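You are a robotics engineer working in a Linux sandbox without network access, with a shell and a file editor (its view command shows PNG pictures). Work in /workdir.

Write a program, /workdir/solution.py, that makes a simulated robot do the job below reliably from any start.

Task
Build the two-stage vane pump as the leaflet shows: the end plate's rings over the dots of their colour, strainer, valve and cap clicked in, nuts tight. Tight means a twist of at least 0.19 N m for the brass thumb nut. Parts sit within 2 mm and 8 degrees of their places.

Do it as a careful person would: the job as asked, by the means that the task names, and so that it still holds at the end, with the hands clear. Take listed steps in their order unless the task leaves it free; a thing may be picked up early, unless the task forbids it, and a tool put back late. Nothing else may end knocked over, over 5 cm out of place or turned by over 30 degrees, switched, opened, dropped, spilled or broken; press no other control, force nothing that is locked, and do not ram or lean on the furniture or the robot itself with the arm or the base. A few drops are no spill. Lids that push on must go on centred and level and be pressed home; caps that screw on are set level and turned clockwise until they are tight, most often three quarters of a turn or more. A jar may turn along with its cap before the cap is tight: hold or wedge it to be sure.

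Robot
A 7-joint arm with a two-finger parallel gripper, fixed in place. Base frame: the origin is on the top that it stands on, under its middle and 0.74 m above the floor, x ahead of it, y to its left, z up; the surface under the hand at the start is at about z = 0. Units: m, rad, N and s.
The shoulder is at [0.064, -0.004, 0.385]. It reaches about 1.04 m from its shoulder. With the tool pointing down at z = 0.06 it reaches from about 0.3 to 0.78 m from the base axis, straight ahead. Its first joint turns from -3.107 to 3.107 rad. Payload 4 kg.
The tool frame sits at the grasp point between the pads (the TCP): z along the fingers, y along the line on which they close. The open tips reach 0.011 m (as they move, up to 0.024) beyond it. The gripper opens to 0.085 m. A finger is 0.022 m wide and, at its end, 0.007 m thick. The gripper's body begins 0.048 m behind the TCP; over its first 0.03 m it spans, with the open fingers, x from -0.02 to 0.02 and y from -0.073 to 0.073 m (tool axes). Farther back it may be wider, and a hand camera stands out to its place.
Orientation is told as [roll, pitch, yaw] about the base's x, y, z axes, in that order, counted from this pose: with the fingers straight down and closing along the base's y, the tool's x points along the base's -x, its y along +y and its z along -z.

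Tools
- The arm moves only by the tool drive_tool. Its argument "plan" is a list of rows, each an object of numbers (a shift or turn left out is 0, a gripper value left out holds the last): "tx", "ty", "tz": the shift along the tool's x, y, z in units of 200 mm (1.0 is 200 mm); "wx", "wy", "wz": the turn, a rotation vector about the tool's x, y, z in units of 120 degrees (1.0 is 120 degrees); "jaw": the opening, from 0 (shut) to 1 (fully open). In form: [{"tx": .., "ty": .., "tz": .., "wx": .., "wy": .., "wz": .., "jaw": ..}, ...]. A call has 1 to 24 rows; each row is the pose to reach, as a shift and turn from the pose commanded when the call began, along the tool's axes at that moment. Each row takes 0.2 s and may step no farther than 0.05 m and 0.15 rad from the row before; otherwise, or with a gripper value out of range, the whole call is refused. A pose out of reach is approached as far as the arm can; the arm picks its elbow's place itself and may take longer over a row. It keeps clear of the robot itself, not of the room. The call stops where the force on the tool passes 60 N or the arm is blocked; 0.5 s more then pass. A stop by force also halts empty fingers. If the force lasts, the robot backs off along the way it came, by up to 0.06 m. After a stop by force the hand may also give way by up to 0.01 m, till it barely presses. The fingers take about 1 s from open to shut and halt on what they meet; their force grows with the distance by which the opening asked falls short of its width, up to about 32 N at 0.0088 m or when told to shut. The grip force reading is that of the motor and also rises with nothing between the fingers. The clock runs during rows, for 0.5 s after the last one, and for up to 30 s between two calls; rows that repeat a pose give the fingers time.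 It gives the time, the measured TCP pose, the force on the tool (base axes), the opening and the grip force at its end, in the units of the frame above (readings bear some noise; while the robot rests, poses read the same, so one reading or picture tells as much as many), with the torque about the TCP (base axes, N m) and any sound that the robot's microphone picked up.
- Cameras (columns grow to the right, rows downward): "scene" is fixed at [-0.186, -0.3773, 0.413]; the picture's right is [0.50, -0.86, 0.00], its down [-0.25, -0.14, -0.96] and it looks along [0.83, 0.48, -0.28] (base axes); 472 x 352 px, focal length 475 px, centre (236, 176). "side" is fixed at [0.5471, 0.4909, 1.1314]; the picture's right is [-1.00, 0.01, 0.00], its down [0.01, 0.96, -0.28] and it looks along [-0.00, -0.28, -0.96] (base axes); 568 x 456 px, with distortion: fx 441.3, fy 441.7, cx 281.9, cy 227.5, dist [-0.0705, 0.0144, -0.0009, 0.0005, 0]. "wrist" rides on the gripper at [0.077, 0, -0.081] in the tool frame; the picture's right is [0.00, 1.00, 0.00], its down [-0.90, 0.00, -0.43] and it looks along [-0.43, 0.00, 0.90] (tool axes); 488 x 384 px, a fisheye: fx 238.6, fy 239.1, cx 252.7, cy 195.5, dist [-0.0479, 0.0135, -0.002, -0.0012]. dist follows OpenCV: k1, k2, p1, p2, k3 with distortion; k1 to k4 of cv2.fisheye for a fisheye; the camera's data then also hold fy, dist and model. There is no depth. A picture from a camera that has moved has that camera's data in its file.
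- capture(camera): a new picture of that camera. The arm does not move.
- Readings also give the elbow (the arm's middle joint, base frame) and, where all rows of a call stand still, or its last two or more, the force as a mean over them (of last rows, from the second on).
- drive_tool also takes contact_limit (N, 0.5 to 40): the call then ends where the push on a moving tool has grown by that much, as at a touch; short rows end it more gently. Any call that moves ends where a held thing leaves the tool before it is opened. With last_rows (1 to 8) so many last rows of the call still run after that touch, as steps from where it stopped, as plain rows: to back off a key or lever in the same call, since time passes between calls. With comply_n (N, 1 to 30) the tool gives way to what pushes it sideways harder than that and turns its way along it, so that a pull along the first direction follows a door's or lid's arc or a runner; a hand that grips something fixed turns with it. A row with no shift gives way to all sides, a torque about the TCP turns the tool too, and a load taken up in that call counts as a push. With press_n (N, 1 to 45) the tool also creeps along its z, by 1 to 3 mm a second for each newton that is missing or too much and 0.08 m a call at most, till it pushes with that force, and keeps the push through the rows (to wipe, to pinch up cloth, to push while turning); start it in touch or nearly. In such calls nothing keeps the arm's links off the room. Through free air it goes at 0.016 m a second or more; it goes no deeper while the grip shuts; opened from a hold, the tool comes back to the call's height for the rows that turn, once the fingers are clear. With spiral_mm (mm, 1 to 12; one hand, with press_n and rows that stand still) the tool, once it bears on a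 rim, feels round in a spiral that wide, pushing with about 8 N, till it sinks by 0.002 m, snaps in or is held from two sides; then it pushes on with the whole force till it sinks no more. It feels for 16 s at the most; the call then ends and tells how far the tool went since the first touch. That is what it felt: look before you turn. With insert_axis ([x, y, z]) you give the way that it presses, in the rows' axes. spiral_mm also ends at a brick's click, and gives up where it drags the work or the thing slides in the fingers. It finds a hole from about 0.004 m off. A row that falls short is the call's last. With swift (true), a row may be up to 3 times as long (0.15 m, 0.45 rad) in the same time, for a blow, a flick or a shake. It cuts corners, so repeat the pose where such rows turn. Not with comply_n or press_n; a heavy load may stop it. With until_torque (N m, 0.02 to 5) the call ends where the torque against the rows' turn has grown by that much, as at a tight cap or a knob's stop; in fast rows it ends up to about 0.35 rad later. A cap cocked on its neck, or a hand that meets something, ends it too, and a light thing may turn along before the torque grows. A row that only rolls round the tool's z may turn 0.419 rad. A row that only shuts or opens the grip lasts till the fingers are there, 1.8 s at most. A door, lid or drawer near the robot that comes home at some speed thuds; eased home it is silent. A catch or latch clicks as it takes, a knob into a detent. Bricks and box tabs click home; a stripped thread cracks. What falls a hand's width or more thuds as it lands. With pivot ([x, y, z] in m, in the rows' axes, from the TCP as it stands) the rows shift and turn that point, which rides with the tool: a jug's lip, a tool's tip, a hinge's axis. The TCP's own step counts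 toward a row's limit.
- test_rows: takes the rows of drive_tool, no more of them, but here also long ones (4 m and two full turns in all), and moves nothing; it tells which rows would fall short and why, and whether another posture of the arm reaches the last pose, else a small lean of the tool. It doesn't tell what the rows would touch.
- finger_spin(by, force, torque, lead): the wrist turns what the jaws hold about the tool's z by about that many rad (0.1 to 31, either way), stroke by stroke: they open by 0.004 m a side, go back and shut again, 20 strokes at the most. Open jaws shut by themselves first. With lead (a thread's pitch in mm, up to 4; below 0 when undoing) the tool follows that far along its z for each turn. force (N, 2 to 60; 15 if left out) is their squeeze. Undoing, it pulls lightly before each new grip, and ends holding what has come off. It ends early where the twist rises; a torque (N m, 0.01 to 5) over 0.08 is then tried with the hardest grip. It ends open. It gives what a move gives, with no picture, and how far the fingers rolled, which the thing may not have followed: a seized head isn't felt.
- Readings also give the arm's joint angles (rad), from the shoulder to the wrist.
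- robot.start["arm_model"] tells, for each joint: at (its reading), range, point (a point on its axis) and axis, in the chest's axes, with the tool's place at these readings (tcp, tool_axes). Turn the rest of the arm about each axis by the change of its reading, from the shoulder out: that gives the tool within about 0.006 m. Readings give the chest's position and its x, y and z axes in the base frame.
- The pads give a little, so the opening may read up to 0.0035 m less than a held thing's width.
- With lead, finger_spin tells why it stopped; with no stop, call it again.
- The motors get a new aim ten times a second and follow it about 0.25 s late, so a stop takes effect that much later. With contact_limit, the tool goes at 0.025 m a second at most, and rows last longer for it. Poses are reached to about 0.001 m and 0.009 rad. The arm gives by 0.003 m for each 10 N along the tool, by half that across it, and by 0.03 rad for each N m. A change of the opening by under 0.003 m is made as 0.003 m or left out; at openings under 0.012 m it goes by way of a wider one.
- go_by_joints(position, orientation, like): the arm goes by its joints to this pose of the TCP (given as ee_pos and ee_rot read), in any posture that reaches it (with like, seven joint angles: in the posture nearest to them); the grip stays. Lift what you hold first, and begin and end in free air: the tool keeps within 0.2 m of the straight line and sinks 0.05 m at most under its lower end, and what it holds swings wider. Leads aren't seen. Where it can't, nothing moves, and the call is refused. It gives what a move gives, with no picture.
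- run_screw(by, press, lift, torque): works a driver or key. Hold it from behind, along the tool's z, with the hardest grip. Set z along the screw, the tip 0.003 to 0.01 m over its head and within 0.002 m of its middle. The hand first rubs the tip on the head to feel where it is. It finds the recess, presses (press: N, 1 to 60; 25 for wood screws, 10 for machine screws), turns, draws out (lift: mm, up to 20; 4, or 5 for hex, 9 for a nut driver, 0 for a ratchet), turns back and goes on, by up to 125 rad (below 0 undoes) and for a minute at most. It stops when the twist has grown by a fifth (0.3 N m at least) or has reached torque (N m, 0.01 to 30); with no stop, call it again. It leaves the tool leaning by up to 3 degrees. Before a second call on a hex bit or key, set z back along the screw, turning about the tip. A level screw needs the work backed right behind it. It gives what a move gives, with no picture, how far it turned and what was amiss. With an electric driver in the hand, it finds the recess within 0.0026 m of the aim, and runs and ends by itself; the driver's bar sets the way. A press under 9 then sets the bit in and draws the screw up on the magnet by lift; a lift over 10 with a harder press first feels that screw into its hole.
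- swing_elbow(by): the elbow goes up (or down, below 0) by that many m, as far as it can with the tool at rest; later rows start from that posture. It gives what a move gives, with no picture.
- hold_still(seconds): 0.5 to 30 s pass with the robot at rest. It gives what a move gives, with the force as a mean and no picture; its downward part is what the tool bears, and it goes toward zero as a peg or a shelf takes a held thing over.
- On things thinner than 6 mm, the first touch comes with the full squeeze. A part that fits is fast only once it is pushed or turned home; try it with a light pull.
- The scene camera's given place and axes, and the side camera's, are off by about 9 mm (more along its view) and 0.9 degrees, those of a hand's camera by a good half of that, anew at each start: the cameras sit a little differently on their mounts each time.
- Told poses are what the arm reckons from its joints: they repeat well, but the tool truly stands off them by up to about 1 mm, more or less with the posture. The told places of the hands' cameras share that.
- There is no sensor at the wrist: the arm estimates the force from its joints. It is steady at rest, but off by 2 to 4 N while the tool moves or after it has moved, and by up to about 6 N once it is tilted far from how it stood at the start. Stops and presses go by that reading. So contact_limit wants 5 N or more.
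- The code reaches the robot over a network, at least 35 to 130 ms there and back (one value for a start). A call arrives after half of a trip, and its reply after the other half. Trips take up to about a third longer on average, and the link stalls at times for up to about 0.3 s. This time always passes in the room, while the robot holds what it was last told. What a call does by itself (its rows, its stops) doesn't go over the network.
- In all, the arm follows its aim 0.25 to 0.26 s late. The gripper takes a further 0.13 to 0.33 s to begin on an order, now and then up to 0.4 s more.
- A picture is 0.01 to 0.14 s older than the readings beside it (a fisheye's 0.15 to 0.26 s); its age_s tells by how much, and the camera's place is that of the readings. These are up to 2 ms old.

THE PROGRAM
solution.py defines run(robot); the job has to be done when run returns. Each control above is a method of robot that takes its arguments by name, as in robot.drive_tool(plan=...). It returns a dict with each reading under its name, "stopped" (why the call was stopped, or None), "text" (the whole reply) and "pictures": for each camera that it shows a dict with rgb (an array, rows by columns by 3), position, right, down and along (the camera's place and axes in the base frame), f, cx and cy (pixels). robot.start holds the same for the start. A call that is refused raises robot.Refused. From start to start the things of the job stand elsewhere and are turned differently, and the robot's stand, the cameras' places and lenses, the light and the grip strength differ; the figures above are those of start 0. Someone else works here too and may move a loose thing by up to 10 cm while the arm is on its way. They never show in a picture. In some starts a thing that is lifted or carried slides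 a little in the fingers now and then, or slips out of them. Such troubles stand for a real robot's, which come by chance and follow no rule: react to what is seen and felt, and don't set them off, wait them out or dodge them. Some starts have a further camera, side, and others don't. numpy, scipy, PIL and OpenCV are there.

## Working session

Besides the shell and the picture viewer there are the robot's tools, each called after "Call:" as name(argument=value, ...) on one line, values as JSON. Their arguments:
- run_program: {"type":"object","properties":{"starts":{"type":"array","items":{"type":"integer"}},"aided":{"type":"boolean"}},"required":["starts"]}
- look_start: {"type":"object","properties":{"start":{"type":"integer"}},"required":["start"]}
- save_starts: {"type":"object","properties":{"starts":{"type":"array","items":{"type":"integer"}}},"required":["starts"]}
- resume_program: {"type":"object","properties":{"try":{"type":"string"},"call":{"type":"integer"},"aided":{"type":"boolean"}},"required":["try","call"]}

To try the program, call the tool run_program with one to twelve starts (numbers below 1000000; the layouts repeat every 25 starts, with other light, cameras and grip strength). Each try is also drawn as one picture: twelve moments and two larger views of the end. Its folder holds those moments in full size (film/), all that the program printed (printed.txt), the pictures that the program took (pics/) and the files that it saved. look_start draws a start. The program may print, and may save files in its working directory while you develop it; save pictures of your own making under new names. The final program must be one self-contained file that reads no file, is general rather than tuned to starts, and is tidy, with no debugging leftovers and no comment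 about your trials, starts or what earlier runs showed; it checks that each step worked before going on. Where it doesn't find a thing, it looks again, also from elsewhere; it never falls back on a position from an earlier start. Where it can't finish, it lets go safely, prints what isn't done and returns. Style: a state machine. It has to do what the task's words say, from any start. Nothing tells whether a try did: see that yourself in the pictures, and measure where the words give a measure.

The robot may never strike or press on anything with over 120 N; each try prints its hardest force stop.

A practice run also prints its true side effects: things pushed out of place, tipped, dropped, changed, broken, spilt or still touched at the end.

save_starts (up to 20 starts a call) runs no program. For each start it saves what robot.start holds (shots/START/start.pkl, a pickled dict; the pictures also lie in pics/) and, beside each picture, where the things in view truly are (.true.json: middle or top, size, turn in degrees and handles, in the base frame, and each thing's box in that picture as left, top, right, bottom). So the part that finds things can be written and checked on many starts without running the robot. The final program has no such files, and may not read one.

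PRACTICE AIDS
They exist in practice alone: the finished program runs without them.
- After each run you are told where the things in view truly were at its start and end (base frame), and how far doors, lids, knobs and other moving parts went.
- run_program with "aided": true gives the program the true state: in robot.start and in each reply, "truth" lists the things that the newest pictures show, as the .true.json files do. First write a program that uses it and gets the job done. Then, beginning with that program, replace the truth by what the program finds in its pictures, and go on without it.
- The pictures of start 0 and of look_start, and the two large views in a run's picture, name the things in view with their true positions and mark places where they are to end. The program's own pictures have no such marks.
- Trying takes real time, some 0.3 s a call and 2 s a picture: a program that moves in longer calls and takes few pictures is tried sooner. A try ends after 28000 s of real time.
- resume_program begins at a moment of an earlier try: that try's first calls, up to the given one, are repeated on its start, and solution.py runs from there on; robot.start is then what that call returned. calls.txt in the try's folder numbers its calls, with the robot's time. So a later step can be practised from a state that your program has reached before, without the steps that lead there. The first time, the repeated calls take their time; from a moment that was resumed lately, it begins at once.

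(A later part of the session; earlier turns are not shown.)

View /workdir/runs/042_start59/film.png

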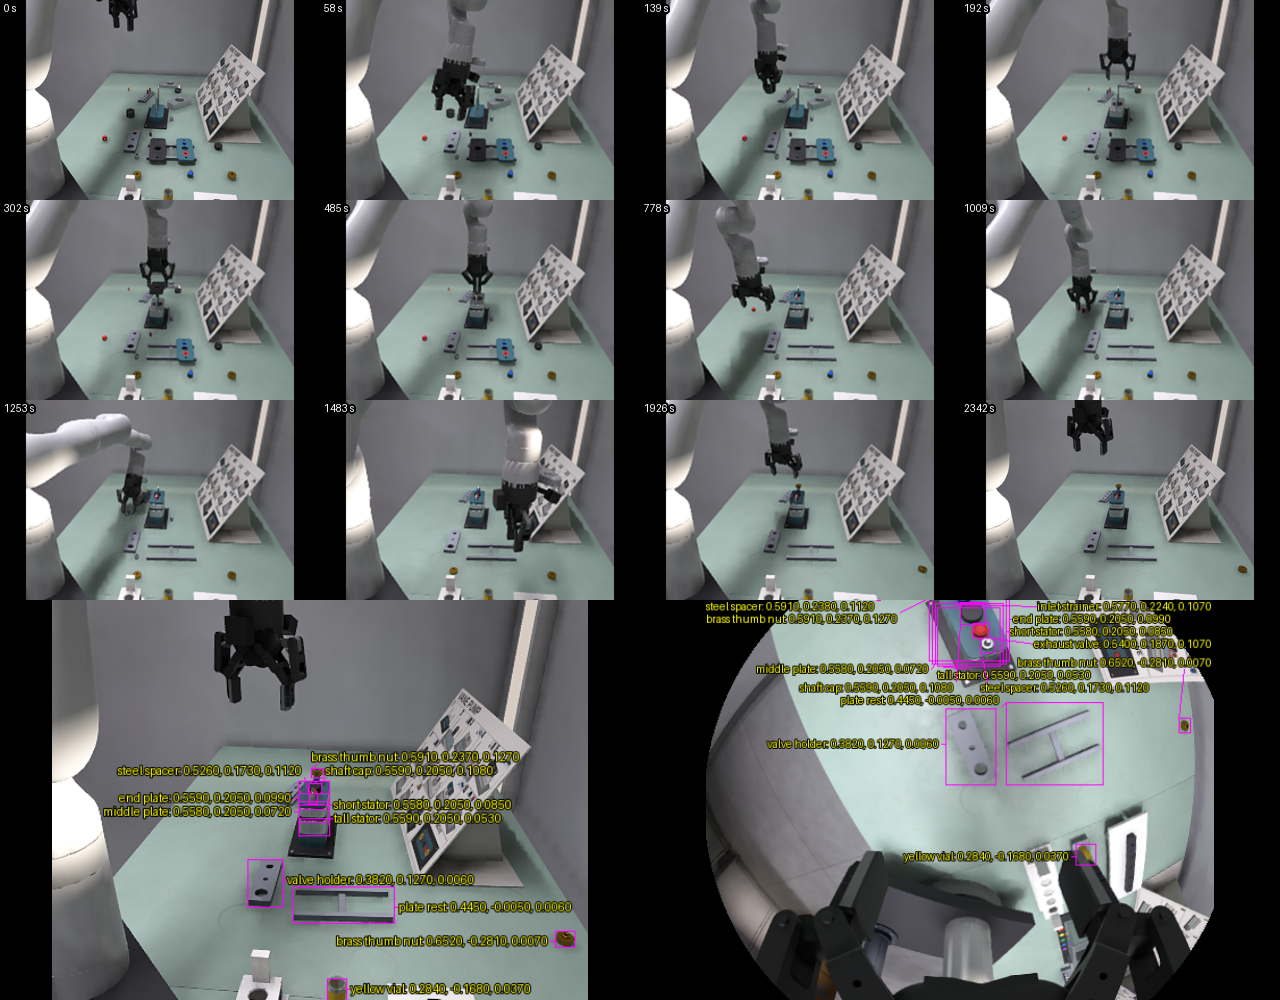

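```bash
cd /workdir && wc -l src/*.py && cat src/k_job.py
```

```text
    92 src/a_head.py
   176 src/b_shape.py
   173 src/c_models.py
   283 src/d_view.py
   421 src/e_find.py
   243 src/g_arm.py
   421 src/h_plan.py
   589 src/k_job.py
  2398 total


# ---------------------------------------------------------------------------------------------
# The job
# ---------------------------------------------------------------------------------------------

HEADROOM = 0.27         # nothing on the bench stands higher than this
MOST_TROUBLES = 6       # at one step
MOST_PLANS = 14         # for one step
FEEL_FORCE = 10         # N, while a part feels for its hole
FEEL_WIDTH = 3 * MM
CLICK_FORCE = 30        # N, in the grip
PUSH_FORCE = 40         # N, with the fingertips
NUT_TORQUE = 0.24       # N m
THREAD_PITCH = 1.0      # mm
SEAT_MERIT = 0.08


@dataclass(eq=False)
class Step:
    """One part of the leaflet.  Heights are those of its underside over the base's, in mm."""
    kind: str
    x: float
    y: float
    seat: float
    entry: float        # where it meets the shaft, the studs or its hole
    deck: float         # the top of the stack under the fingers
    fall: float = 0.0   # it is let go so far over its seat
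    yaw: float = 0.0


def leaflet_steps(red=1):
    """The steps in the leaflet's order, for a base whose red dot is on the given side."""
    shaft, studs = 98, 133
    both = (-1, 1)
    return [
        Step("tall rotor", 0, SHAFT_Y, 38, shaft, 38),
        Step("tall stator", 0, 0, 38, studs, 38),
        *(Step("tall vane", side * VANE_X, SHAFT_Y, 38, 68, 68, fall=15) for side in both),
        Step("middle plate", 0, 0, 68, studs, 68),
        Step("short rotor", 0, SHAFT_Y, 76, shaft, 76),
        Step("short stator", 0, 0, 76, studs, 76),
        *(Step("short vane", side * VANE_X, SHAFT_Y, 76, 94, 94, fall=10) for side in both),
        Step("end plate", 0, 0, 94, studs, 94, yaw=np.pi * (red < 0)),
        Step("cap", 0, 0, 99, 104, 104),
        Step("valve", red * PORT_X, 0, 96, 104, 104),
        Step("strainer", -red * PORT_X, 0, 96, 104, 104),
        *(Step("spacer", side * STUD_X, 0, 104, studs, 104) for side in both),
        *(Step("nut", side * STUD_X, 0, 120, studs, 120) for side in both)]


class Trouble(Exception):
    """Something that the present state can't deal with."""


class Assembler:
    """The state machine: each state is a method that returns the next one."""

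    def __init__(self, robot):
        self.robot, self.arm = robot, Arm(robot)
        self.stand = Body("robot stand", np.eye(4))
        self.base = self.leaflet = None
        self.floor = HEADROOM   # all that isn't known lies below this height
        self.sweep = list(np.array([0, 45, -45, 90, -90, 20, -20, 135, -135]) * DEG)
        self.views = []         # pictures kept for the camera's calibration
        self.surveys = 0
        self.things = []        # what lies on the bench
        self.unchecked = []     # those things of which it isn't known whether they can stay
        self.clutter = []       # points on things that have no model
        self.bumps = []         # grasps of the present step at which the hand met something
        self.built = []         # what sits on the base
        self.steps = leaflet_steps()
        self.troubles = self.plans = 0
        self.part = self.transfer = self.pull = None
        self.hold = None        # the held part's pose in the tool frame
        self.fastened = False   # whether the present part was felt to go home

    def run(self, state=None):
        state = state or self.find_base
        while state:
            self.entering(state)  # dev
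            try:
                state = state()
            except Exception as trouble:
                print(f"{state.__name__}: {trouble}")
                if not isinstance(trouble, (Trouble, self.robot.Refused)): traceback.print_exc(file=LOG)  # dev
                if isinstance(trouble, SystemError): raise  # dev
                self.say('TROUBLE', trouble, self.extra())  # dev
                self.troubles += 1
                state = self.recover if self.troubles <= MOST_TROUBLES + 3 else None
        if self.steps:
            print("Not done:", ", ".join(step.kind for step in self.steps))

    # ----- what is known -----

    def others(self, *without):
        bodies = [self.base, self.leaflet] + self.built + self.things
        return [body for body in bodies if body and body not in without]

    def room(self, *without):
        return Room([self.stand] + self.others(*without), self.floor, self.clutter, self.bumps)

    def seat_of(self, step, rise=0.0):
        place = np.array([step.x, step.y, step.seat + rise]) * MM
        return self.base.pose @ level_pose(*place, step.yaw)

    def goal_of(self, step):
        spun = step.kind == "nut"
        return Goal(self.seat_of(step, step.fall), self.floor + step.deck * MM,
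                    (step.entry - step.seat - step.fall) * MM, repeat_angle(step.kind),
                    lean=(2 if spun else 32) * DEG, on_pump=True, spun=spun)

    def far_yaw(self):
        """The direction along the base that points away from the robot."""
        away = bearing(place_of(self.base.pose))
        return away + wrap(yaw_of(self.base.pose) - away, np.pi)

    def holds_part(self):
        return self.hold is not None and abs(self.arm.gap - self.transfer.width + 1 * MM) < 3 * MM

    def is_on_guide(self, part):
        """Whether a part that was on its way in stands over its seat."""
        if not (self.transfer and self.transfer.goal.on_pump) or attitude(part) != STANDING:
            return False
        offset = part.middle - carry(self.transfer.target, part.shape.middle)
        return np.hypot(*offset[:2]) < 3 * MM and offset[2] < self.transfer.goal.stroke

    def tool_at(self, rise):
        """The tool's pose that has the held part so far above its target."""
        return shift(z=rise) @ self.transfer.target @ inverse(self.hold)

    def rise(self):
        """How far the held part is above its target."""
        return (self.arm.tool @ self.hold)[2, 3] - self.transfer.target[2, 3]

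    # ----- moving and looking -----

    def travel(self, goal):
        arm = self.arm
        load = None if self.hold is None else Body(self.part.kind, self.hold)
        room = self.room(self.part) if load else self.room()
        route = find_route(room, arm.stop, goal, arm.gap, load)
        if route is None:
            raise Trouble("there is no free way")
        if not all(arm.go(stop, bool(load)) for stop in route):
            raise Trouble("the arm was stopped on its way")

    def look_at(self, target, distance, yaw, leans=(15, 28, 0, 40, -15, 52, -30)):
        """Views of a point from the first pose that has room: one, or none."""
        room = self.room()
        for angle, lean in itertools.product((0, 30, -30, 70, -70), leans):
            tool = tool_pose((0, 0, 0), yaw + angle * DEG, lean * DEG)
            tool = shift(*(target - carry(tool @ self.arm.camera.mount, distance * UP))) @ tool
            if (tool[2, 3] > 0.09 and room.allows(tool, FULL_GAP, 20 * MM)
                    and strain(joints_for(tool)) < 2.6):
                self.travel(tool)
                return [self.arm.look()]
        return []

    def look_round(self, spot):
        """Close views from three sides of the top of what stands at a spot."""
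        points = self.room().points
        top = points[np.linalg.norm((points - spot)[:, :2], axis=1) < 30 * MM, 2].max(initial=0.0)
        target = np.append(spot[:2], top)
        return [view for angle in (-70, 0, 70)
                for view in self.look_at(target, 0.2, bearing(spot) + angle * DEG)]

    def reach_down(self, tool, beyond=0.0):
        """Lowers the empty hand to a pose, or to a touch at most so far beyond it."""
        arm = self.arm
        if not (arm.settle(shift(z=20 * MM) @ tool, within=0.6 * MM)
                and arm.line(shift(z=-beyond) @ tool, pace=5 * MM, contact_limit=8)):
            self.say('touch', (arm.tool[2, 3] - tool[2, 3]) / MM, arm.force)  # dev
            if arm.tool[2, 3] > tool[2, 3] + 2.5 * MM:
                self.bumps.append(tool)
                raise Trouble("the hand met something")
            arm.lift(1 * MM)

    def lower_to(self, rise, within):
        """Lowers the held part through free air to so far above its target."""
        if not self.arm.settle(self.tool_at(rise), within):
            raise Trouble(f"the {self.part.kind} was stopped on its way down")

    def let_go(self):
        self.arm.grip(self.transfer.width + 8 * MM)
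        self.hold = None
        self.arm.lift(self.transfer.goal.stroke + 30 * MM, pace=15 * MM)

    # ----- states that find things -----

    def find_base(self):
        """Looks for the pump's base, from one place after the other."""
        merit, self.base = locate_base([self.arm.look()], [self.stand])
        self.say('base', merit)  # dev
        if merit > 0.3:
            return self.overlook
        self.base = None
        return self.move_on

    def move_on(self):
        if not self.sweep:
            print("The pump's base is nowhere to be seen.")
            return None
        angle = self.sweep.pop(0)
        self.travel(tool_pose(around_shoulder(angle, 0.42, 0.38), angle))
        return self.find_base

    def overlook(self):
        """Makes sure of the base from high above, and finds the leaflet that stands beside it."""
        middle, views = self.base.middle, []
        place = around_shoulder(bearing(middle) + 0.1 * np.sin(2 * self.troubles),
                                np.clip(outreach(middle), 0.3, 0.52), 0.35)
        for angle in (90, 0, -90):
            self.travel(tool_pose(place, self.far_yaw() + angle * DEG))
            views.append(self.arm.look())
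        merit, seen = locate_base(views[1:2], [self.stand])
        if merit < 0.3:
            raise Trouble("what looked like the base isn't it")
        base = max((Body("base", seen.pose @ turn(z=angle)) for angle in (0, np.pi)),
                   key=lambda base: calibrate(base, views).support)
        fit = calibrate(base, views)
        support, leaflet = locate_leaflet(views, base, [base])
        self.say('overlook', merit, fit.support, support)  # dev
        if min(fit.support, support) < 0.5:
            raise Trouble("the base and its leaflet can't be made out")
        self.base, self.leaflet, self.views, self.floor = base, leaflet, views, 0.0
        return self.read_dots

    def read_dots(self):
        """Looks at the base closely from all sides and reads on which side its red dot is."""
        middle = carry(self.base.pose, 50 * MM * UP)
        for angle, leans in ((-90, (0, -12)), (0, (25, 12)), (0, (0, -12)),
                             (90, (-25, -12)), (90, (0, 12))):
            yaw = self.far_yaw() + (angle + 8 * self.troubles) * DEG
            self.views += self.look_at(middle, 0.24, yaw, leans)
        fit = calibrate(self.base, self.views)
        red = red_side(self.base, DOT_POINTS, self.views[3:])
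        self.say('dots', red, fit.support, len(self.views))  # dev
        if not red or fit.support < 0.5:
            raise Trouble("the dots on the base can't be read")
        self.steps = leaflet_steps(red)
        return self.survey

    def survey(self):
        """Looks over the whole bench, each time from other places, and finds what lies there."""
        columns = (0.36, 0.18, 0.0, -0.2, -0.4)
        spots = np.array([(x, -0.11) for x in columns] + [(x, 0.11) for x in columns[::-1]])
        spots += 0.06 * heading(2.4 * self.surveys) * (self.surveys > 0)
        views = self.look_round(self.part.middle) if self.part else []
        for target in carry(self.base.pose, raised(spots, 0.0)):
            views += self.look_at(target, 0.29, bearing(target))
        if self.views:
            fit = calibrate(self.base, self.views + views)
            self.say('calibrated', fit.values / np.repeat([MM, DEG, MM, DEG], 3), fit.support)  # dev
            self.floor, views, self.views = self.base.pose[2, 3], self.views[3:] + views, []
        self.surveys += 1
        if refine(self.leaflet, views, [self.base], doubt=(5, 5, 0, 0, 0, 2)).support < 0.45:
            self.say('leaflet lost')  # dev
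            self.leaflet = locate_leaflet(views, self.base, [self.base])[1]
        fixed = [self.stand, self.leaflet, self.base] + self.built
        step = self.steps[0]
        astray = (self.part or step).kind if self.troubles else None
        finder = Finder(views, self.base, fixed, astray)
        rises = np.arange(0, step.entry - step.seat, 4) if astray == step.kind else ()
        hints = self.things + [Body(step.kind, self.seat_of(step, rise)) for rise in rises]
        self.things = finder.find([step.kind for step in self.steps] + list(FIXTURES), hints)
        known = fixed + self.things
        self.clutter = [points[is_unexplained(points, known)] for points in self.clutter[:1]]
        self.clutter.append(find_clutter(views, self.base, known))
        self.unchecked = [body for body in self.things
                          if body.kind not in (step.kind, *FIXTURES) and self.troubles < 3]
        self.surveyed(views)  # dev
        return self.choose

    # ----- states that move a part -----

    def choose(self):
        """Picks the part for the next step, and the grasp that takes it there or to a free spot."""
        self.plans += 1
        if not self.steps or self.plans > MOST_PLANS:
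            return self.retreat
        kind = self.steps[0].kind
        parts = [body for body in self.things if body.kind == kind]
        if not parts:
            raise Trouble(f"the {kind} isn't to be seen")
        parts.sort(key=lambda body: (body is not self.part, apart(body.pose, self.base.pose)))
        for self.part in filter(self.is_on_guide, parts):
            rise = self.part.middle[2] - carry(self.transfer.target, self.part.shape.middle)[2]
            self.part.pose = shift(z=rise) @ self.transfer.target
            needs_hand = kind in PLUGS | {"nut"} and not self.fastened
            return self.approach if needs_hand or rise > 2 * MM else self.check
        while self.unchecked:
            if self.gets_hemmed_in(self.unchecked[-1]) and self.sets_aside(self.unchecked[-1]):
                return self.approach
            self.unchecked.pop()
        for care, self.part in itertools.product(CARES, parts):
            room = self.room(self.part)
            self.transfer = self.plan(room, self.part, care)
            if self.transfer:
                return self.approach
            for self.pull in itertools.islice(drags(room, self.part, care), 12):
                if self.plan(room, Body(kind, shift(*self.pull.way) @ self.part.pose), care):
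                    return self.drag
        return self.make_room

    def make_room(self):
        """Draws a part that can't be grasped nearer, or takes a neighbour out of its way."""
        part = self.part
        for self.pull in drags(self.room(part), part, CARES[0]):
            return self.drag
        near = sorted(neighbours(part, self.things, 60 * MM), key=lambda body: -overlap(body, part))
        if any(self.sets_aside(body) for body in near if body.kind not in FIXTURES):
            return self.approach
        raise Trouble(f"the {part.kind} can't be grasped")

    def gets_hemmed_in(self, part):
        """Whether the growing stack would leave no room to grasp a part."""
        if part not in self.things or overlap(part, self.base) < -40 * MM:
            return False
        earlier = itertools.takewhile(lambda step: step.kind != part.kind, self.steps)
        stack = [Body(step.kind, self.seat_of(step)) for step in earlier]
        room = Room([self.stand] + self.others(part) + stack, self.floor, self.clutter)
        return not self.plan(room, part, CARES[0])

    def sets_aside(self, part):
        """Plans to take a part to a free spot; returns whether there is a way."""
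        room = self.room(part)
        for care in CARES:
            transfer = self.plan_staging(room, part, care)
            if transfer:
                self.part, self.transfer = part, transfer
                return True
        return False

    def plan(self, room, part, care, hops=3):
        """The first of the transfers that bring a part to its seat, or None."""
        return self.plan_seating(room, part, care) or self.plan_staging(room, part, care, hops)

    def plan_seating(self, room, part, care):
        if attitude(part) != STANDING or is_askew(part):
            return None
        step = next(step for step in self.steps if step.kind == part.kind)
        return plan_transfer(room, part, self.goal_of(step), self.far_yaw(), care)

    def plan_staging(self, room, part, care, hops=3):
        """The first of at most so many transfers that stand a part up on a free spot, or None."""
        for goal in staging_goals(room, part, self.base, hops):
            transfer = plan_transfer(room, part, goal, bearing(place_of(goal.pose)), care)
            if transfer:
                staged = Body(part.kind, transfer.target)
                left = {STANDING: 0, LYING: 1, INVERTED: 2}[attitude(staged)]
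                if (self.plan_staging(room, staged, care, left) if left
                        else self.plan_seating(room, staged, care)):
                    return transfer
        return None

    def make_sure_of_part(self, doubt=(4, 4, 0, 0, 0, 8), rounds=(WIDE, NARROW)):
        """Looks where exactly the part lies; returns whether that is about where it was thought."""
        part, before, hover = self.part, self.part.pose, self.arm.aim
        views, others = [self.arm.look()], self.others(part)
        if views[0].sees(part.skin, others).mean() < 0.35:
            views += self.look_round(part.middle)
            self.travel(hover)
        fit = refine(part, views, others, doubt, rounds)
        merit = fit.support * likeness(part, views, others)
        self.say('shown %.2f' % views[0].sees(part.skin, others).mean())  # dev
        self.keep(views[0], 'hover', fit, before, merit)  # dev
        if merit < 0.15 and fit.support < 0.5:
            part.pose = before
            raise Trouble(f"the {part.kind} isn't where it was")
        return np.abs(carry(before, part.shape.skin) - part.skin).max() < 5 * MM

    def drag(self):
        """Hooks the shut fingers into a stator's bore and draws it within reach."""
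        arm, part, pull = self.arm, self.part, self.pull

        def hook():
            return shift(*part.middle[:2], part.bottom) @ pull.hook

        self.travel(shift(z=HOVER) @ hook())
        self.make_sure_of_part()
        arm.grip(0.0)
        self.reach_down(hook())
        slack = 7 * MM * pull.way / np.linalg.norm(pull.way)
        arm.line(shift(*pull.way + slack) @ arm.aim, pace=5 * MM, contact_limit=20)
        self.say('drawn', arm.reply['stopped'], arm.force)  # dev
        arm.line(shift(*-slack) @ arm.aim)
        part.pose = shift(*(place_of(arm.aim) - place_of(hook()))[:2]) @ part.pose
        arm.lift(HOVER)
        arm.grip(FULL_GAP)
        self.make_sure_of_part((6, 6, 0, 0, 0, 15), ((12, 10, 8), WIDE, NARROW))
        return self.choose

    def approach(self):
        """Goes over the part and looks where exactly it lies."""
        transfer = self.transfer
        if not self.is_on_guide(self.part):
            self.part.pose = transfer.source
        self.say('plan', self.part.kind, 'hold', place_of(transfer.hold) / MM, 'up', transfer.hold[:3, 2], transfer.goal.on_pump, round(transfer.opening, 3))  # dev
        self.arm.grip(transfer.opening)
        self.travel(shift(z=HOVER) @ self.part.pose @ inverse(transfer.hold))
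        return self.grasp if self.make_sure_of_part() else self.choose

    def grasp(self):
        arm, part, planned = self.arm, self.part, self.transfer.hold
        tool = part.pose @ inverse(planned)
        is_flat = part.skin[:, 2].max() - part.bottom < 6 * MM     # then feel for what it lies on
        self.reach_down(tool, beyond=6 * MM * is_flat)
        arm.grip(0.0)
        self.hold = moved_to(planned, place_of(inverse(arm.tool) @ part.pose))
        self.hold[1, 3] = planned[1, 3]
        self.hold = squared(part.kind, self.hold)
        self.say('gripped %.1f/%.1f' % (arm.gap / MM, self.transfer.width / MM), arm.reply['finger_force'], place_of(self.hold) / MM, arm.force)  # dev
        if not self.holds_part():
            arm.grip(self.transfer.opening)
            raise Trouble(f"the fingers haven't got the {part.kind}")
        if self.is_on_guide(part) and part.kind not in PLUGS:
            return self.insert
        if not (arm.line(shift(z=10 * MM) @ tool, pace=5 * MM)
                and arm.line(shift(z=HOVER) @ tool, pace=20 * MM)):
            raise Trouble(f"the {part.kind} didn't come up")
        return self.bring

    def bring(self):
        """Carries the part over its goal and looks how it sits in the hand."""
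        arm, part, goal = self.arm, self.part, self.transfer.goal
        self.travel(self.tool_at(goal.stroke + 20 * MM))
        view = arm.look()
        if not self.holds_part():
            raise Trouble(f"the {part.kind} has slipped out")
        part.pose = view.tool @ self.hold
        expected = part.pose  # dev
        fit = refine(part, [view], doubt=(1, 0.5, 1.5, 0.3, 2, 2 if "rotor" in part.kind else 0.3),
                     axes=view.tool)
        self.keep(view, 'hand', fit, expected)  # dev
        self.hold = inverse(view.tool) @ part.pose
        return self.insert if goal.on_pump else self.set_down

    def set_down(self):
        arm = self.arm
        self.lower_to(8 * MM, within=1 * MM)
        arm.line(self.tool_at(-2 * MM), pace=2 * MM, contact_limit=5)
        self.say('set down', self.rise() / MM, arm.force)  # dev
        self.part.pose = self.transfer.target
        self.let_go()
        return self.choose

    def insert(self):
        """Lowers the part into its place; where it catches on a rim, it feels its way in."""
        arm, kind = self.arm, self.part.kind
        arm.heard = ""
        if self.rise() > self.transfer.goal.stroke:
            self.lower_to(self.transfer.goal.stroke + 4 * MM, within=0.3 * MM)
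        self.say('settled', self.offset(), arm.force)  # dev
        for _ in range(4):
            arm.line(shift(z=-self.rise() - 1.5 * MM) @ arm.aim, pace=5 * MM, contact_limit=8)
            self.say('down', self.offset(), arm.force, self.extra())  # dev
            if not self.holds_part():
                raise Trouble(f"the {kind} has slipped out")
            if kind in PLUGS:
                return self.click
            if kind == "nut" and self.rise() < 8 * MM:
                return self.screw
            if self.rise() < 2.5 * MM:
                return self.release
            arm.press(FEEL_FORCE, spiral=FEEL_WIDTH)
            self.say('spiral', self.offset(), arm.force, self.extra())  # dev
        raise Trouble(f"the {kind} doesn't go in")

    def click(self):
        """Presses a plug home; if it stays on the rim, it feels its way in and presses again."""
        arm = self.arm
        for force, spiral in ((CLICK_FORCE, None), (FEEL_FORCE, FEEL_WIDTH), (CLICK_FORCE, None)):
            arm.press(force, self.rise(), spiral)
            self.say('press', self.offset(), arm.pressed['ft_force'], arm.force, arm.heard)  # dev
            if arm.has_heard_snap():
                return self.release
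            if not spiral and self.rise() < 3 * MM:
                return self.push_home
        raise Trouble(f"the {self.part.kind} doesn't go in")

    def push_home(self):
        """Lets go of a plug that hasn't snapped in and pushes on its top with the shut fingers."""
        arm, part = self.arm, self.part
        self.let_go()
        part.pose = self.transfer.target
        arm.grip(0.0)
        top = carry(part.pose, part.shape.height * UP)
        tool = tool_pose(top + tip_reach(0.0) * UP, self.far_yaw())
        self.travel(shift(z=20 * MM) @ tool)
        arm.line(shift(z=-3 * MM) @ tool, pace=5 * MM, contact_limit=8)
        self.say('on top', (place_of(arm.tool) - place_of(tool)) / MM, arm.force, self.extra())  # dev
        arm.press(PUSH_FORCE, arm.tool[2, 3] - tool[2, 3])
        self.say('pushed', (place_of(arm.tool) - place_of(tool)) / MM, arm.pressed['ft_force'], arm.heard)  # dev
        arm.lift(40 * MM, pace=10 * MM)
        if not arm.has_heard_snap():
            raise Trouble(f"the {part.kind} doesn't click in")
        self.fastened = True
        return self.check

    def screw(self):
        """Runs a nut down till it twice bears the twist, then turns it with the hardest grip."""
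        arm, tight = self.arm, 0
        for _ in range(8):
            bore = arm.spin(by=31, force=15, torque=NUT_TORQUE, lead=THREAD_PITCH)
            self.say('spin', round(self.rise() / MM, 1), self.extra())  # dev
            if arm.gap < self.transfer.width / 2:
                raise Trouble("the fingers have lost the nut")
            tight = tight + 1 if bore else 0
            if tight == 2:
                arm.spin(by=1.5, force=60, torque=2 * NUT_TORQUE)
                self.say('last', round(self.rise() / MM, 1), self.extra())  # dev
                return self.release
        raise Trouble("the nut doesn't get tight")

    def release(self):
        self.fastened = True
        self.let_go()
        return self.check

    def check(self):
        """Looks whether the part sits in its place, and from other sides too if that is unclear."""
        part = self.part
        seat = shift(z=-self.steps[0].fall * MM) @ self.transfer.target
        self.arm.grip(FULL_GAP)
        view = self.arm.look()
        if not self.sits(seat, [view]) and not self.sits(seat, self.look_round(place_of(seat))):
            raise Trouble(f"the {part.kind} isn't in its place")
        self.things.remove(part)
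        self.built.append(part)
        self.steps.pop(0)
        self.negative(view)  # dev
        self.part = self.transfer = None
        self.troubles = self.plans = 0
        self.fastened, self.bumps = False, []
        return self.choose

    def sits(self, seat, views):
        self.part.pose = seat
        seen, others = Body(self.part.kind, seat), self.others(self.part)
        fit = refine(seen, views, others, doubt=(0.5, 0.5, 2, 0, 0, 2))
        merit = fit.support * likeness(seen, views, others)
        self.part.pose = seen.pose; self.keep(views[0], 'seat', fit, seat, merit); self.part.pose = seat  # dev
        return merit > SEAT_MERIT and apart(seen.pose, seat) < 2.5 * MM

    # ----- states that get out of trouble -----

    def recover(self):
        """Frees the hand and goes up, to look afresh or to give up."""
        arm = self.arm
        arm.drive([arm.aim] * 3)
        if self.holds_part() and self.troubles <= MOST_TROUBLES + 1:
            return self.put_away
        if self.hold is not None:
            spot = np.append((arm.tool @ self.hold)[:2, 3], self.floor)
            self.part.pose, self.hold = resting(self.part.kind, self.part.pose, spot), None
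            arm.grip(self.transfer.width + 8 * MM)
        arm.lift(max(self.floor + 0.17 - arm.aim[2, 3], 0.01), pace=15 * MM)
        arm.grip(FULL_GAP)
        if self.troubles > MOST_TROUBLES:
            return self.retreat
        if not self.leaflet:
            return self.move_on
        return self.read_dots if self.views else self.survey

    def put_away(self):
        """Puts the held part down on a free spot, to be grasped anew."""
        arm, part, room = self.arm, self.part, self.room(self.part)
        if apart(arm.tool, self.base.pose) < 0.2:
            arm.lift(max(self.floor + 0.15 - (arm.tool @ self.hold)[2, 3], 0.01), pace=10 * MM)
        spots, gaps = free_spots(room, part, self.base), (self.transfer.width + 8 * MM,)
        for spot, angle in itertools.product(spots, sorted(wrap(TURNS), key=abs)):
            target = resting(part.kind, turn(z=angle) @ self.transfer.target, spot)
            tool = shift(z=10 * MM) @ target @ inverse(self.hold)
            if CARES[0].suits(tool) and room.has_shaft(tool, gaps, HOVER, 2 * MM):
                self.transfer.target, self.transfer.goal = target, Goal(target, self.floor)
                return self.bring
        raise Trouble(f"there is no place for the {part.kind}")

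    def retreat(self):
        """Takes the hand clear of the pump."""
        if self.leaflet:
            angle = bearing(self.base.middle)
            self.travel(tool_pose(around_shoulder(angle, 0.36, 0.33), angle))
        return None


def run(robot):
    Assembler(robot).run()
```

```bash
cd /workdir && cat src/e_find.py
```

```text
# ---------------------------------------------------------------------------------------------
# Finding things
# ---------------------------------------------------------------------------------------------

BENCH_HALF = (0.62, 0.36)   # things are looked for so far along and across the base
TALLEST_CLUTTER = 0.125


def edge_field(image, floor):
    """Edge directions as (cos, sin) of twice their angle, scaled to one where they are strong."""
    image = image.reshape(*image.shape[:2], -1)
    along, across = (cv2.Sobel(image, -1, *order, scale=1 / 8).reshape(image.shape)
                     for order in ((1, 0), (0, 1)))
    edges = np.dstack([np.sum(along ** 2 - across ** 2, 2), np.sum(2 * along * across, 2)])
    return edges / (np.linalg.norm(edges, axis=2, keepdims=True) + floor ** 2)


class Mosaic:
    """Several views laid over each other on level planes, in a frame that stands on the bench."""

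    def __init__(self, views, frame, half, cell, screens=()):
        self.views, self.frame, self.cell, self.screens = views, frame, cell, screens
        self.low = -np.array(half)
        self.grid = plan_grid(self.low, half, cell).astype(np.float32)
        self.layers = {}

    def cell_of(self, points):
        return (points[..., :2] - self.low) / self.cell - 0.5

    def window(self, place, reach):
        centre = carry(inverse(self.frame), place)
        low, high = np.maximum(self.cell_of(centre + [[-reach], [reach]]), 0).astype(int)
        return slice(low[1], high[1]), slice(low[0], high[0])

    def screened(self, eye, height):
        """The cells of a plane that the screens hide from an eye."""
        mask = np.zeros(self.grid.shape[:2], np.uint8)
        for body in self.screens:
            for block in body.shape.solids:
                points = carry(inverse(self.frame) @ body.pose, block.hull)
                levels = points[:, 2]
                points = points[(levels > height + 2 * MM) & (levels < eye[2] - 20 * MM)]
                if len(points):
                    points = eye + (points - eye) * (height - eye[2]) / (points[:, 2:] - eye[2])
                    hull = cv2.convexHull(self.cell_of(points).astype(np.int32))
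                    cv2.fillConvexPoly(mask, hull, 1)
        return cv2.dilate(mask, np.ones((3, 3))) > 0

    def sightings(self, height):
        """For each view: its window in the grid, the pixels of those cells and their weights."""
        for view in self.views:
            eye = carry(inverse(self.frame), view.eye)
            window = self.window(view.eye, 1.3 * eye[2])
            cells = self.grid[window]
            if min(cells.shape[:2]) < 3:
                continue
            points = np.dstack([cells, np.full_like(cells[..., 0], height)])
            to_camera = (inverse(view.pose) @ self.frame).astype("f4")
            pixels = view.camera.project(carry(to_camera, points))
            weight = (eye[2] / np.linalg.norm(points - eye.astype("f4"), axis=2)) ** 5
            weight *= sample(view.usable, pixels) > 0.99
            yield view, window, pixels, weight * ~self.screened(eye, height)[window]

    def layer(self, height):
        """The edge field and the paints on the plane at about a height; zero where none sees it."""
        level = round(height / (2 * self.cell))
        if level not in self.layers:
            sums = np.zeros((*self.grid.shape[:2], 3 + len(PAINTS)), np.float32)
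            for view, window, pixels, weight in self.sightings(2 * self.cell * level):
                edges = edge_field(sample(view.tones, pixels), 0.03)
                values = np.dstack([edges, sample(view.paints, pixels), np.ones_like(weight)])
                sums[window] += weight[..., None] * values
            sums /= sums[..., -1:] + 0.02
            self.layers[level] = [packed(sums[..., k], np.int8) for k in range(2 + len(PAINTS))]
        return self.layers[level]

    def matches(self, kind, pose, count):
        """The likeliest bodies of a kind that lie as at a pose, but shifted and turned.

        Each comes with a score for the outline and paint of a level cut near its top.
        """
        body = Body(kind, pose)
        height = cut_height(body)
        layer = self.layer(height)
        *edges, strange, paint = (unpacked(layer[k]) for k in (0, 1, 2, 2 + paint_index(kind)))
        planes = (*edges, (2 * paint + strange) / 3 if kind in PAINT_OF else paint)
        best, turns = np.zeros((2, *paint.shape), np.float32)
        for angle in search_angles(body, 2 * self.cell):
            kernels = cut_kernels(Body(kind, turn(z=angle) @ pose), height - 0.5 * MM, self.cell)
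            score = sum(cv2.filter2D(plane, -1, kernel, borderType=cv2.BORDER_CONSTANT)
                        for plane, kernel in zip(planes, kernels))
            turns[score > best] = angle
            best = np.maximum(best, score)
        peaks = np.argwhere((best == ndimage.maximum_filter(best, 7)) & (best > 0.15))
        peaks = sorted(map(tuple, peaks), key=lambda cell: -best[cell])[:count]
        spots = [self.frame @ level_pose(*self.grid[cell], 0, turns[cell]) for cell in peaks]
        return [(best[cell], Body(kind, spot @ pose)) for cell, spot in zip(peaks, spots)]

    def strange_cells(self):
        """The cells of the bench's top that look like something else from most sides."""
        strange, seen = np.zeros((2, *self.grid.shape[:2]), np.float32)
        for view, window, pixels, weight in self.sightings(4 * MM):
            strange[window] += (weight > 0) * (sample(view.paints, pixels)[..., 0] > 0.5)
            seen[window] += weight > 0
        return (seen > 1) & (strange > 0.7 * seen)


def is_unexplained(points, known):
    """Which points stand over no known body's footprint."""
    footprints = cKDTree(np.vstack([body.skin[:, :2] for body in known]))
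    return footprints.query(points[..., :2])[0] > 10 * MM


def find_clutter(views, base, known):
    """Points round the things that have no model: the wider one is, the taller it may be."""
    mosaic = Mosaic(views, base.pose, BENCH_HALF, 3 * MM, known)
    cells = carry(base.pose, np.pad(mosaic.grid, ((0, 0), (0, 0), (0, 1))))
    solid = ndimage.binary_opening(mosaic.strange_cells() & is_unexplained(cells, known))
    groups, count = ndimage.label(ndimage.binary_dilation(solid, iterations=8))
    solid = ndimage.binary_erosion(ndimage.binary_dilation(solid, iterations=4), iterations=3)
    points = [np.zeros((0, 3))]
    for patch in (solid & (groups == group + 1) for group in range(count)):
        height = min(TALLEST_CLUTTER, 2.5 * mosaic.cell * np.sqrt(patch.sum()))
        rim = cells[::2, ::2][(patch & ~ndimage.binary_erosion(patch, iterations=2))[::2, ::2]]
        points += [rim + rise * UP for rise in np.arange(4 * MM, height, 10 * MM)]
        points.append(cells[::4, ::4][patch[::4, ::4]] + height * UP)
    return np.vstack(points)


def paint_index(kind):
    return PAINTS.index(PAINT_OF.get(kind, "grey"))


def cut_height(body):
    """The height at which a body's outline looks most alike from all sides."""
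    if body.kind in ROUND and attitude(body) == LYING:
        return body.middle[2]
    points = body.skin
    reach = np.linalg.norm((points - body.middle)[:, :2], axis=1)
    return 38 * MM if body.kind == "base" else points[reach > 0.98 * reach.max(), 2].max()


def search_angles(body, step):
    """The turns at which a body's outline differs by about a step."""
    if body.kind in ROUND and attitude(body) != LYING and not repeat_angle(body.kind):
        return [0.0]
    period = 2 * np.pi if body.kind in ONE_WAY_UP and attitude(body) == LYING else np.pi
    return period * spread(period * body.shape.span, step, least=8)


def cut_kernels(body, height, cell):
    """Weights for the edge field and the paint round a body whose middle is over the origin."""
    reach = (np.ceil(body.shape.span / cell) + 4.5) * cell
    cells = plan_grid((-reach, -reach), (reach, reach), cell)
    outside = body.distance(np.dstack([cells, np.full_like(cells[..., 0], height)]))
    inside = (outside < 0).astype(np.float32)
    ring = cv2.dilate(inside, np.ones((7, 7))) - cv2.dilate(inside, np.ones((3, 3)))
    slope = edge_field(cv2.GaussianBlur(inside, (0, 0), 0.7), 0.25)
    slope /= 2 * np.linalg.norm(slope, axis=2).sum()
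    return slope[..., 0], slope[..., 1], (inside / inside.sum() - ring / ring.sum()) / 2


def rest_poses(kind, height):
    """The poses in which a thing can rest at a height, with its middle over the origin."""
    poses = [np.eye(4)]
    if kind in ONE_WAY_UP & ROUND:
        poses.append(turn(x=np.pi))
    if kind in ROUND or kind in VANES:
        poses.append(turn(y=np.pi / 2))
    if kind in VANES or "stator" in kind:
        poses.append(turn(x=np.pi / 2))
    return [resting(kind, pose, height * UP) for pose in poses]


def best_views(body, views, others, count):
    """The views that show most of a body, and largest."""
    points = body.skin[body.skin[:, 2] > body.middle[2] - 1 * MM]
    points = points[::1 + len(points) // 30]
    views = sorted(views, key=lambda view: np.linalg.norm(view.eye - body.middle))[:2 * count]
    merits = [view.sees(points, others).mean() / np.linalg.norm(view.eye - body.middle) ** 2
              for view in views]
    return [views[k] for k in np.argsort(merits)[::-1][:count] if merits[k] > 0.2 * max(merits)]


def paint_share(body, points, paint, views, others=()):
    """How much of what the views show of some points on a body has a paint."""
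    shares = [np.zeros(1)]
    for view in views:
        hidden = body.shape.hides(points, carry(inverse(body.pose), view.eye))
        shown = carry(body.pose, points[~hidden])
        shown = shown[view.sees(shown, others)]
        if len(shown):
            shares.append(sample(view.paints, view.project(shown)[None])[0, :, PAINTS.index(paint)])
    return np.concatenate(shares).mean()


def red_side(body, points, views, others=()):
    """The side (1 or -1, along x) on which marks at mirrored points are red; 0 if it is unclear."""
    near, far = (paint_share(body, points * [side, 1, 1], "red", views, others) for side in (1, -1))
    return int(np.sign(near - far)) if abs(near - far) > 0.1 else 0


def likeness(body, views, others):
    """How well a body's silhouette covers the patch of its paint in the views, from 0 to 1."""
    hits = total = 1e-3
    for view in views:
        distance = np.linalg.norm(view.eye - body.middle)
        reach = 1.15 * view.camera.focal * (body.shape.span + 8 * MM) / distance
        pixels = view.project(body.middle) + plan_grid(-reach, reach, reach[0] / 18).reshape(-1, 2)
        behind = view.at_height(pixels, -1 * MM)
        ways = (behind - view.eye) / np.linalg.norm(behind - view.eye, axis=1, keepdims=True)
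        inside, rim, near = (body.hides(behind, view.eye, margin * MM) for margin in (-0.5, 1.5, 7))
        near[near] = view.sees(view.eye + distance * ways[near])
        total += 0.5 * np.sum(near & inside)
        near[near] = view.sees(view.eye + distance * ways[near], others)
        backed = near.copy()
        backed[near] = ~view.sees(behind[near], others)
        paints = sample(view.paints, pixels[None])[0]
        strange, own = paints[:, 0], paints[:, paint_index(body.kind)]
        if body.kind in PAINT_OF:
            hit, spill = np.where(backed, own, (own + strange) / 2), np.where(backed, own, strange)
        else:
            hit, spill = np.where(backed, 0.6 * own, own), np.where(backed, 0, strange)
        hits += hit[near & inside].sum()
        total += 0.5 * np.sum(near & inside) + spill[near & ~rim].sum()
    return hits / (total + 10)


def neighbours(body, bodies, reach):
    reach += body.shape.span
    return [other for other in bodies if other is not body
            and np.linalg.norm(other.middle - body.middle) < other.shape.span + reach]


def overlap(first, second):
    """How deep two bodies reach into each other."""
    return -min(first.distance(second.skin).min(), second.distance(first.skin).min())


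def locate_base(views, screens):
    """The body that is most like the pump's base in some views, and its fit."""
    centre = np.mean([view.eye for view in views], axis=0)
    mosaic = Mosaic(views, shift(*centre[:2]), (0.6, 0.6), 3 * MM, screens)
    found = [(0.0, None)]
    for _, match in mosaic.matches("base", np.eye(4), 3):
        for angle in (0, np.pi):
            base = Body("base", match.pose @ turn(z=angle))
            fit = refine(base, views, screens, (8, 8, 4, 1, 1, 5), (WIDE, WIDE, NARROW))
            face = base.shape.skin[np.abs(base.shape.skin[:, 2] - 30 * MM) < 9 * MM]
            found.append((fit.support * paint_share(base, face, "teal", views, screens), base))
    return max(found, key=lambda f: f[0])


def locate_leaflet(views, base, screens):
    """The leaning leaflet that stands beside the base, and the support of its fit."""
    along = np.linspace(-0.2, 0.2, 9)
    paper = [(x, 0, z) for x in along for z in (0.012, 0.04, 0.1)]
    sides = [(x, 0, z) for x in (-0.22, 0.22) for z in (0.02, 0.04, 0.06)]
    lean = turn(x=-LEAFLET_LEAN)
    points = np.vstack([carry(lean, np.array(paper + sides)), [(x, -0.008, 0) for x in along]])
    counts = len(paper), len(sides), len(along)
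    weights = np.repeat(np.divide((1, -0.5, -0.5), counts), counts)
    spots = raised(plan_grid((-0.2, 0.08), (0.2, 0.4), 8 * MM).reshape(-1, 2), 0.0)
    found = []
    for side, angle in itertools.product((0, np.pi), np.arange(-15, 16, 2.5) * DEG):
        frame = base.pose @ turn(z=side + angle)
        values = np.zeros((2, len(spots), len(points)))
        for view in views:
            pixels = view.project(carry(frame, spots[:, None] + points))
            shown = view.camera.shows(pixels) * sample(view.usable, pixels)
            values += shown * sample(view.paints, pixels)[..., 0], shown
        score = (values[0] + 0.05) / (values[1] + 0.1) @ weights
        found.append((score.max(), frame @ shift(*spots[score.argmax()]) @ lean))
    leaflet = Body("leaflet", max(found, key=lambda f: f[0])[1])
    fit = refine(leaflet, views, screens, doubt=(10, 10, 0, 0, 0, 3), rounds=(WIDE, WIDE, NARROW))
    return fit.support, leaflet


SLABS = ("tall stator", "short stator", "middle plate", "end plate")
FIXTURES = ("valve holder", "vane holder", "plate rest")
SMALL_PARTS = (*sorted(ROUND), *sorted(VANES))
SHELVES = {"base": 7.2 * MM, "vane holder": 8 * MM, "valve holder": 8 * MM, "plate rest": 12 * MM}


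def sort_of(kind):
    return kind and kind.split()[-1]


def is_double(first, second):
    """Whether two bodies are the same thing, found twice."""
    return sort_of(first.kind) == sort_of(second.kind) and any(
        np.mean(one.distance(other.skin) < 1 * MM) > 0.45
        for one, other in ((first, second), (second, first)))


class Finder:
    """Finds the loose things in a set of views, the large ones first.

    A part that has gone astray is also looked for on top of the other things.
    """

    def __init__(self, views, base, fixed, astray=None):
        self.views, self.fixed, self.astray = views, fixed, astray
        self.floor = base.pose[2, 3]
        self.coarse, self.fine = (Mosaic(views, base.pose, BENCH_HALF, cell, fixed)
                                  for cell in (3 * MM, 1.5 * MM))
        self.found, self.hints, self.close_ups = [], (), {}

    def find(self, kinds, hints=()):
        """The best bodies for a list of kinds that don't overlap.

        A hint that still fits well saves the search, and one that fits a little stands in if the
        search finds nothing; but not so for the sort of part that has gone astray.
        """
        missing, self.hints = list(kinds), hints
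        for tier in (SLABS, FIXTURES, SMALL_PARTS):
            judged = self.judged(Body(hint.kind, hint.pose) for hint in hints if hint.kind in tier)
            trusted = [pair for pair in judged if sort_of(pair[1].kind) != sort_of(self.astray)]
            self.accept(trusted, missing, 0.45)
            judged += self.judged(body for kind in tier if kind in missing
                                  for body in self.guesses(kind))
            self.accept(judged, missing, 0.24)
            covered = [pair for pair in judged if pair[1].kind == "plate rest"]
            self.accept(trusted + covered, missing, 0.12)
        return self.found

    def judged(self, bodies):
        return [(self.judge(body), body) for body in bodies]

    def credit(self, body):
        """How likely a body is in itself: things stay near where they were, and slabs lie flat."""
        near = any(hint.kind == body.kind and np.linalg.norm(hint.middle - body.middle) < 0.15
                   for hint in self.hints)
        on_edge = body.kind in SLABS and attitude(body) == LYING
        return (1.0 if near else 0.7) * (0.7 if on_edge else 1.0)

    def accept(self, judged, missing, least):
        for merit, body in sorted(judged, key=lambda pair: -pair[0] * self.credit(pair[1])):
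            wanted = body.kind in missing and merit > least and body not in self.found
            if wanted and not self.collides(body):
                if merit < 0.45 and body.kind in SMALL_PARTS:
                    rivals = [(merit, body), *self.variants(body)]
                    merit, body = max(rivals, key=lambda pair: pair[0])
                body.merit = merit  # dev
                missing.remove(body.kind)
                self.found.append(body)

    def places(self, kind):
        """Where a kind of thing may rest: a mosaic, a height and how many guesses that is worth."""
        if kind not in SMALL_PARTS:
            yield self.coarse, 0.0, 10
            if kind.endswith("plate") or kind == self.astray:
                yield self.coarse, SHELVES["plate rest"], 10
            return
        yield self.fine, 0.0, 10
        for body in self.fixed + self.found:
            heights = {SHELVES[body.kind]} if body.kind in SHELVES else set()
            if kind == self.astray and body.kind in ("base", *SLABS, *FIXTURES):
                heights.add(38 * MM if body.kind == "base" else body.skin[:, 2].max() - self.floor)
            if heights and body not in self.close_ups:
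                frame = shift(*body.middle[:2], self.floor)
                half = (body.shape.radius + 20 * MM,) * 2
                self.close_ups[body] = Mosaic(self.views, frame, half, 1.5 * MM, self.fixed)
            yield from ((self.close_ups[body], height, 4) for height in heights)

    def guesses(self, kind):
        """Rough poses for a kind of thing."""
        guesses = []
        for mosaic, height, count in self.places(kind):
            matches = [match for pose in rest_poses(kind, height)
                       for match in mosaic.matches(kind, pose, 25)]
            bodies = (body for _, body in sorted(matches, key=lambda match: -match[0])
                      if not self.collides(body, 4 * MM) and self.is_borne(body, 5 * MM))
            guesses += itertools.islice(bodies, count)
        if kind == "plate rest":
            guesses += [Body(kind, plate.pose @ shift(0, side * 45 * MM, self.floor - plate.bottom))
                        for plate in self.found if plate.bottom > 6 * MM for side in (-1, 1)]
        return guesses

    def variants(self, body):
        """A body in its other ways to rest at the same spot, each with its merit."""
        for pose in rest_poses(body.kind, body.bottom):
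            for angle in search_angles(Body(body.kind, pose), 8 * MM):
                other = Body(body.kind, level_pose(*body.middle[:2], 0, angle) @ pose)
                merit = self.judge(other)
                if not self.collides(other):
                    yield merit, other

    def around(self, body, reach=0.0):
        return neighbours(body, self.fixed + self.found, reach)

    def collides(self, body, depth=3 * MM):
        return any(overlap(body, other) > depth or is_double(body, other)
                   for other in self.around(body))

    def touches(self, body, within):
        return any(overlap(body, other) > -within for other in self.around(body))

    def is_borne(self, body, within):
        return body.bottom < self.floor + 2 * MM or body.kind in SLABS or self.touches(body, within)

    def judge(self, body):
        """Fits a body to the views and tells how well its edges and its paint agree with them."""
        others = self.around(body, 80 * MM)
        views = best_views(body, self.views, others, 4)
        loose = body.bottom > self.floor + 2 * MM
        rounds = ((4, 3, 2.5), NARROW)
        fit = refine(body, views, others, (3, 3, 2 * loose, 0, 0, 8), rounds)
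        if body.kind == "end plate":
            side = red_side(body, RING_POINTS, views, others)
            body.pose = (body.pose @ turn(z=np.pi * (side < 0)) if side
                         else flipped(body.kind, body.pose))
            fit = refine(body, views, others, (1, 1, loose, 0, 0, 2), (NARROW,))
        if body.kind == self.astray or (body.kind in SMALL_PARTS and self.touches(body, 1 * MM)):
            tilted = Body(body.kind, body.pose)
            better = refine(tilted, views, others, (2, 2, 2, 8, 8, 8), (WIDE, *rounds))
            if is_askew(tilted) and better.support > fit.support + 0.06:
                body.pose, fit = tilted.pose, better
        return fit.support * likeness(body, views, others) * self.is_borne(body, 2.5 * MM)
```

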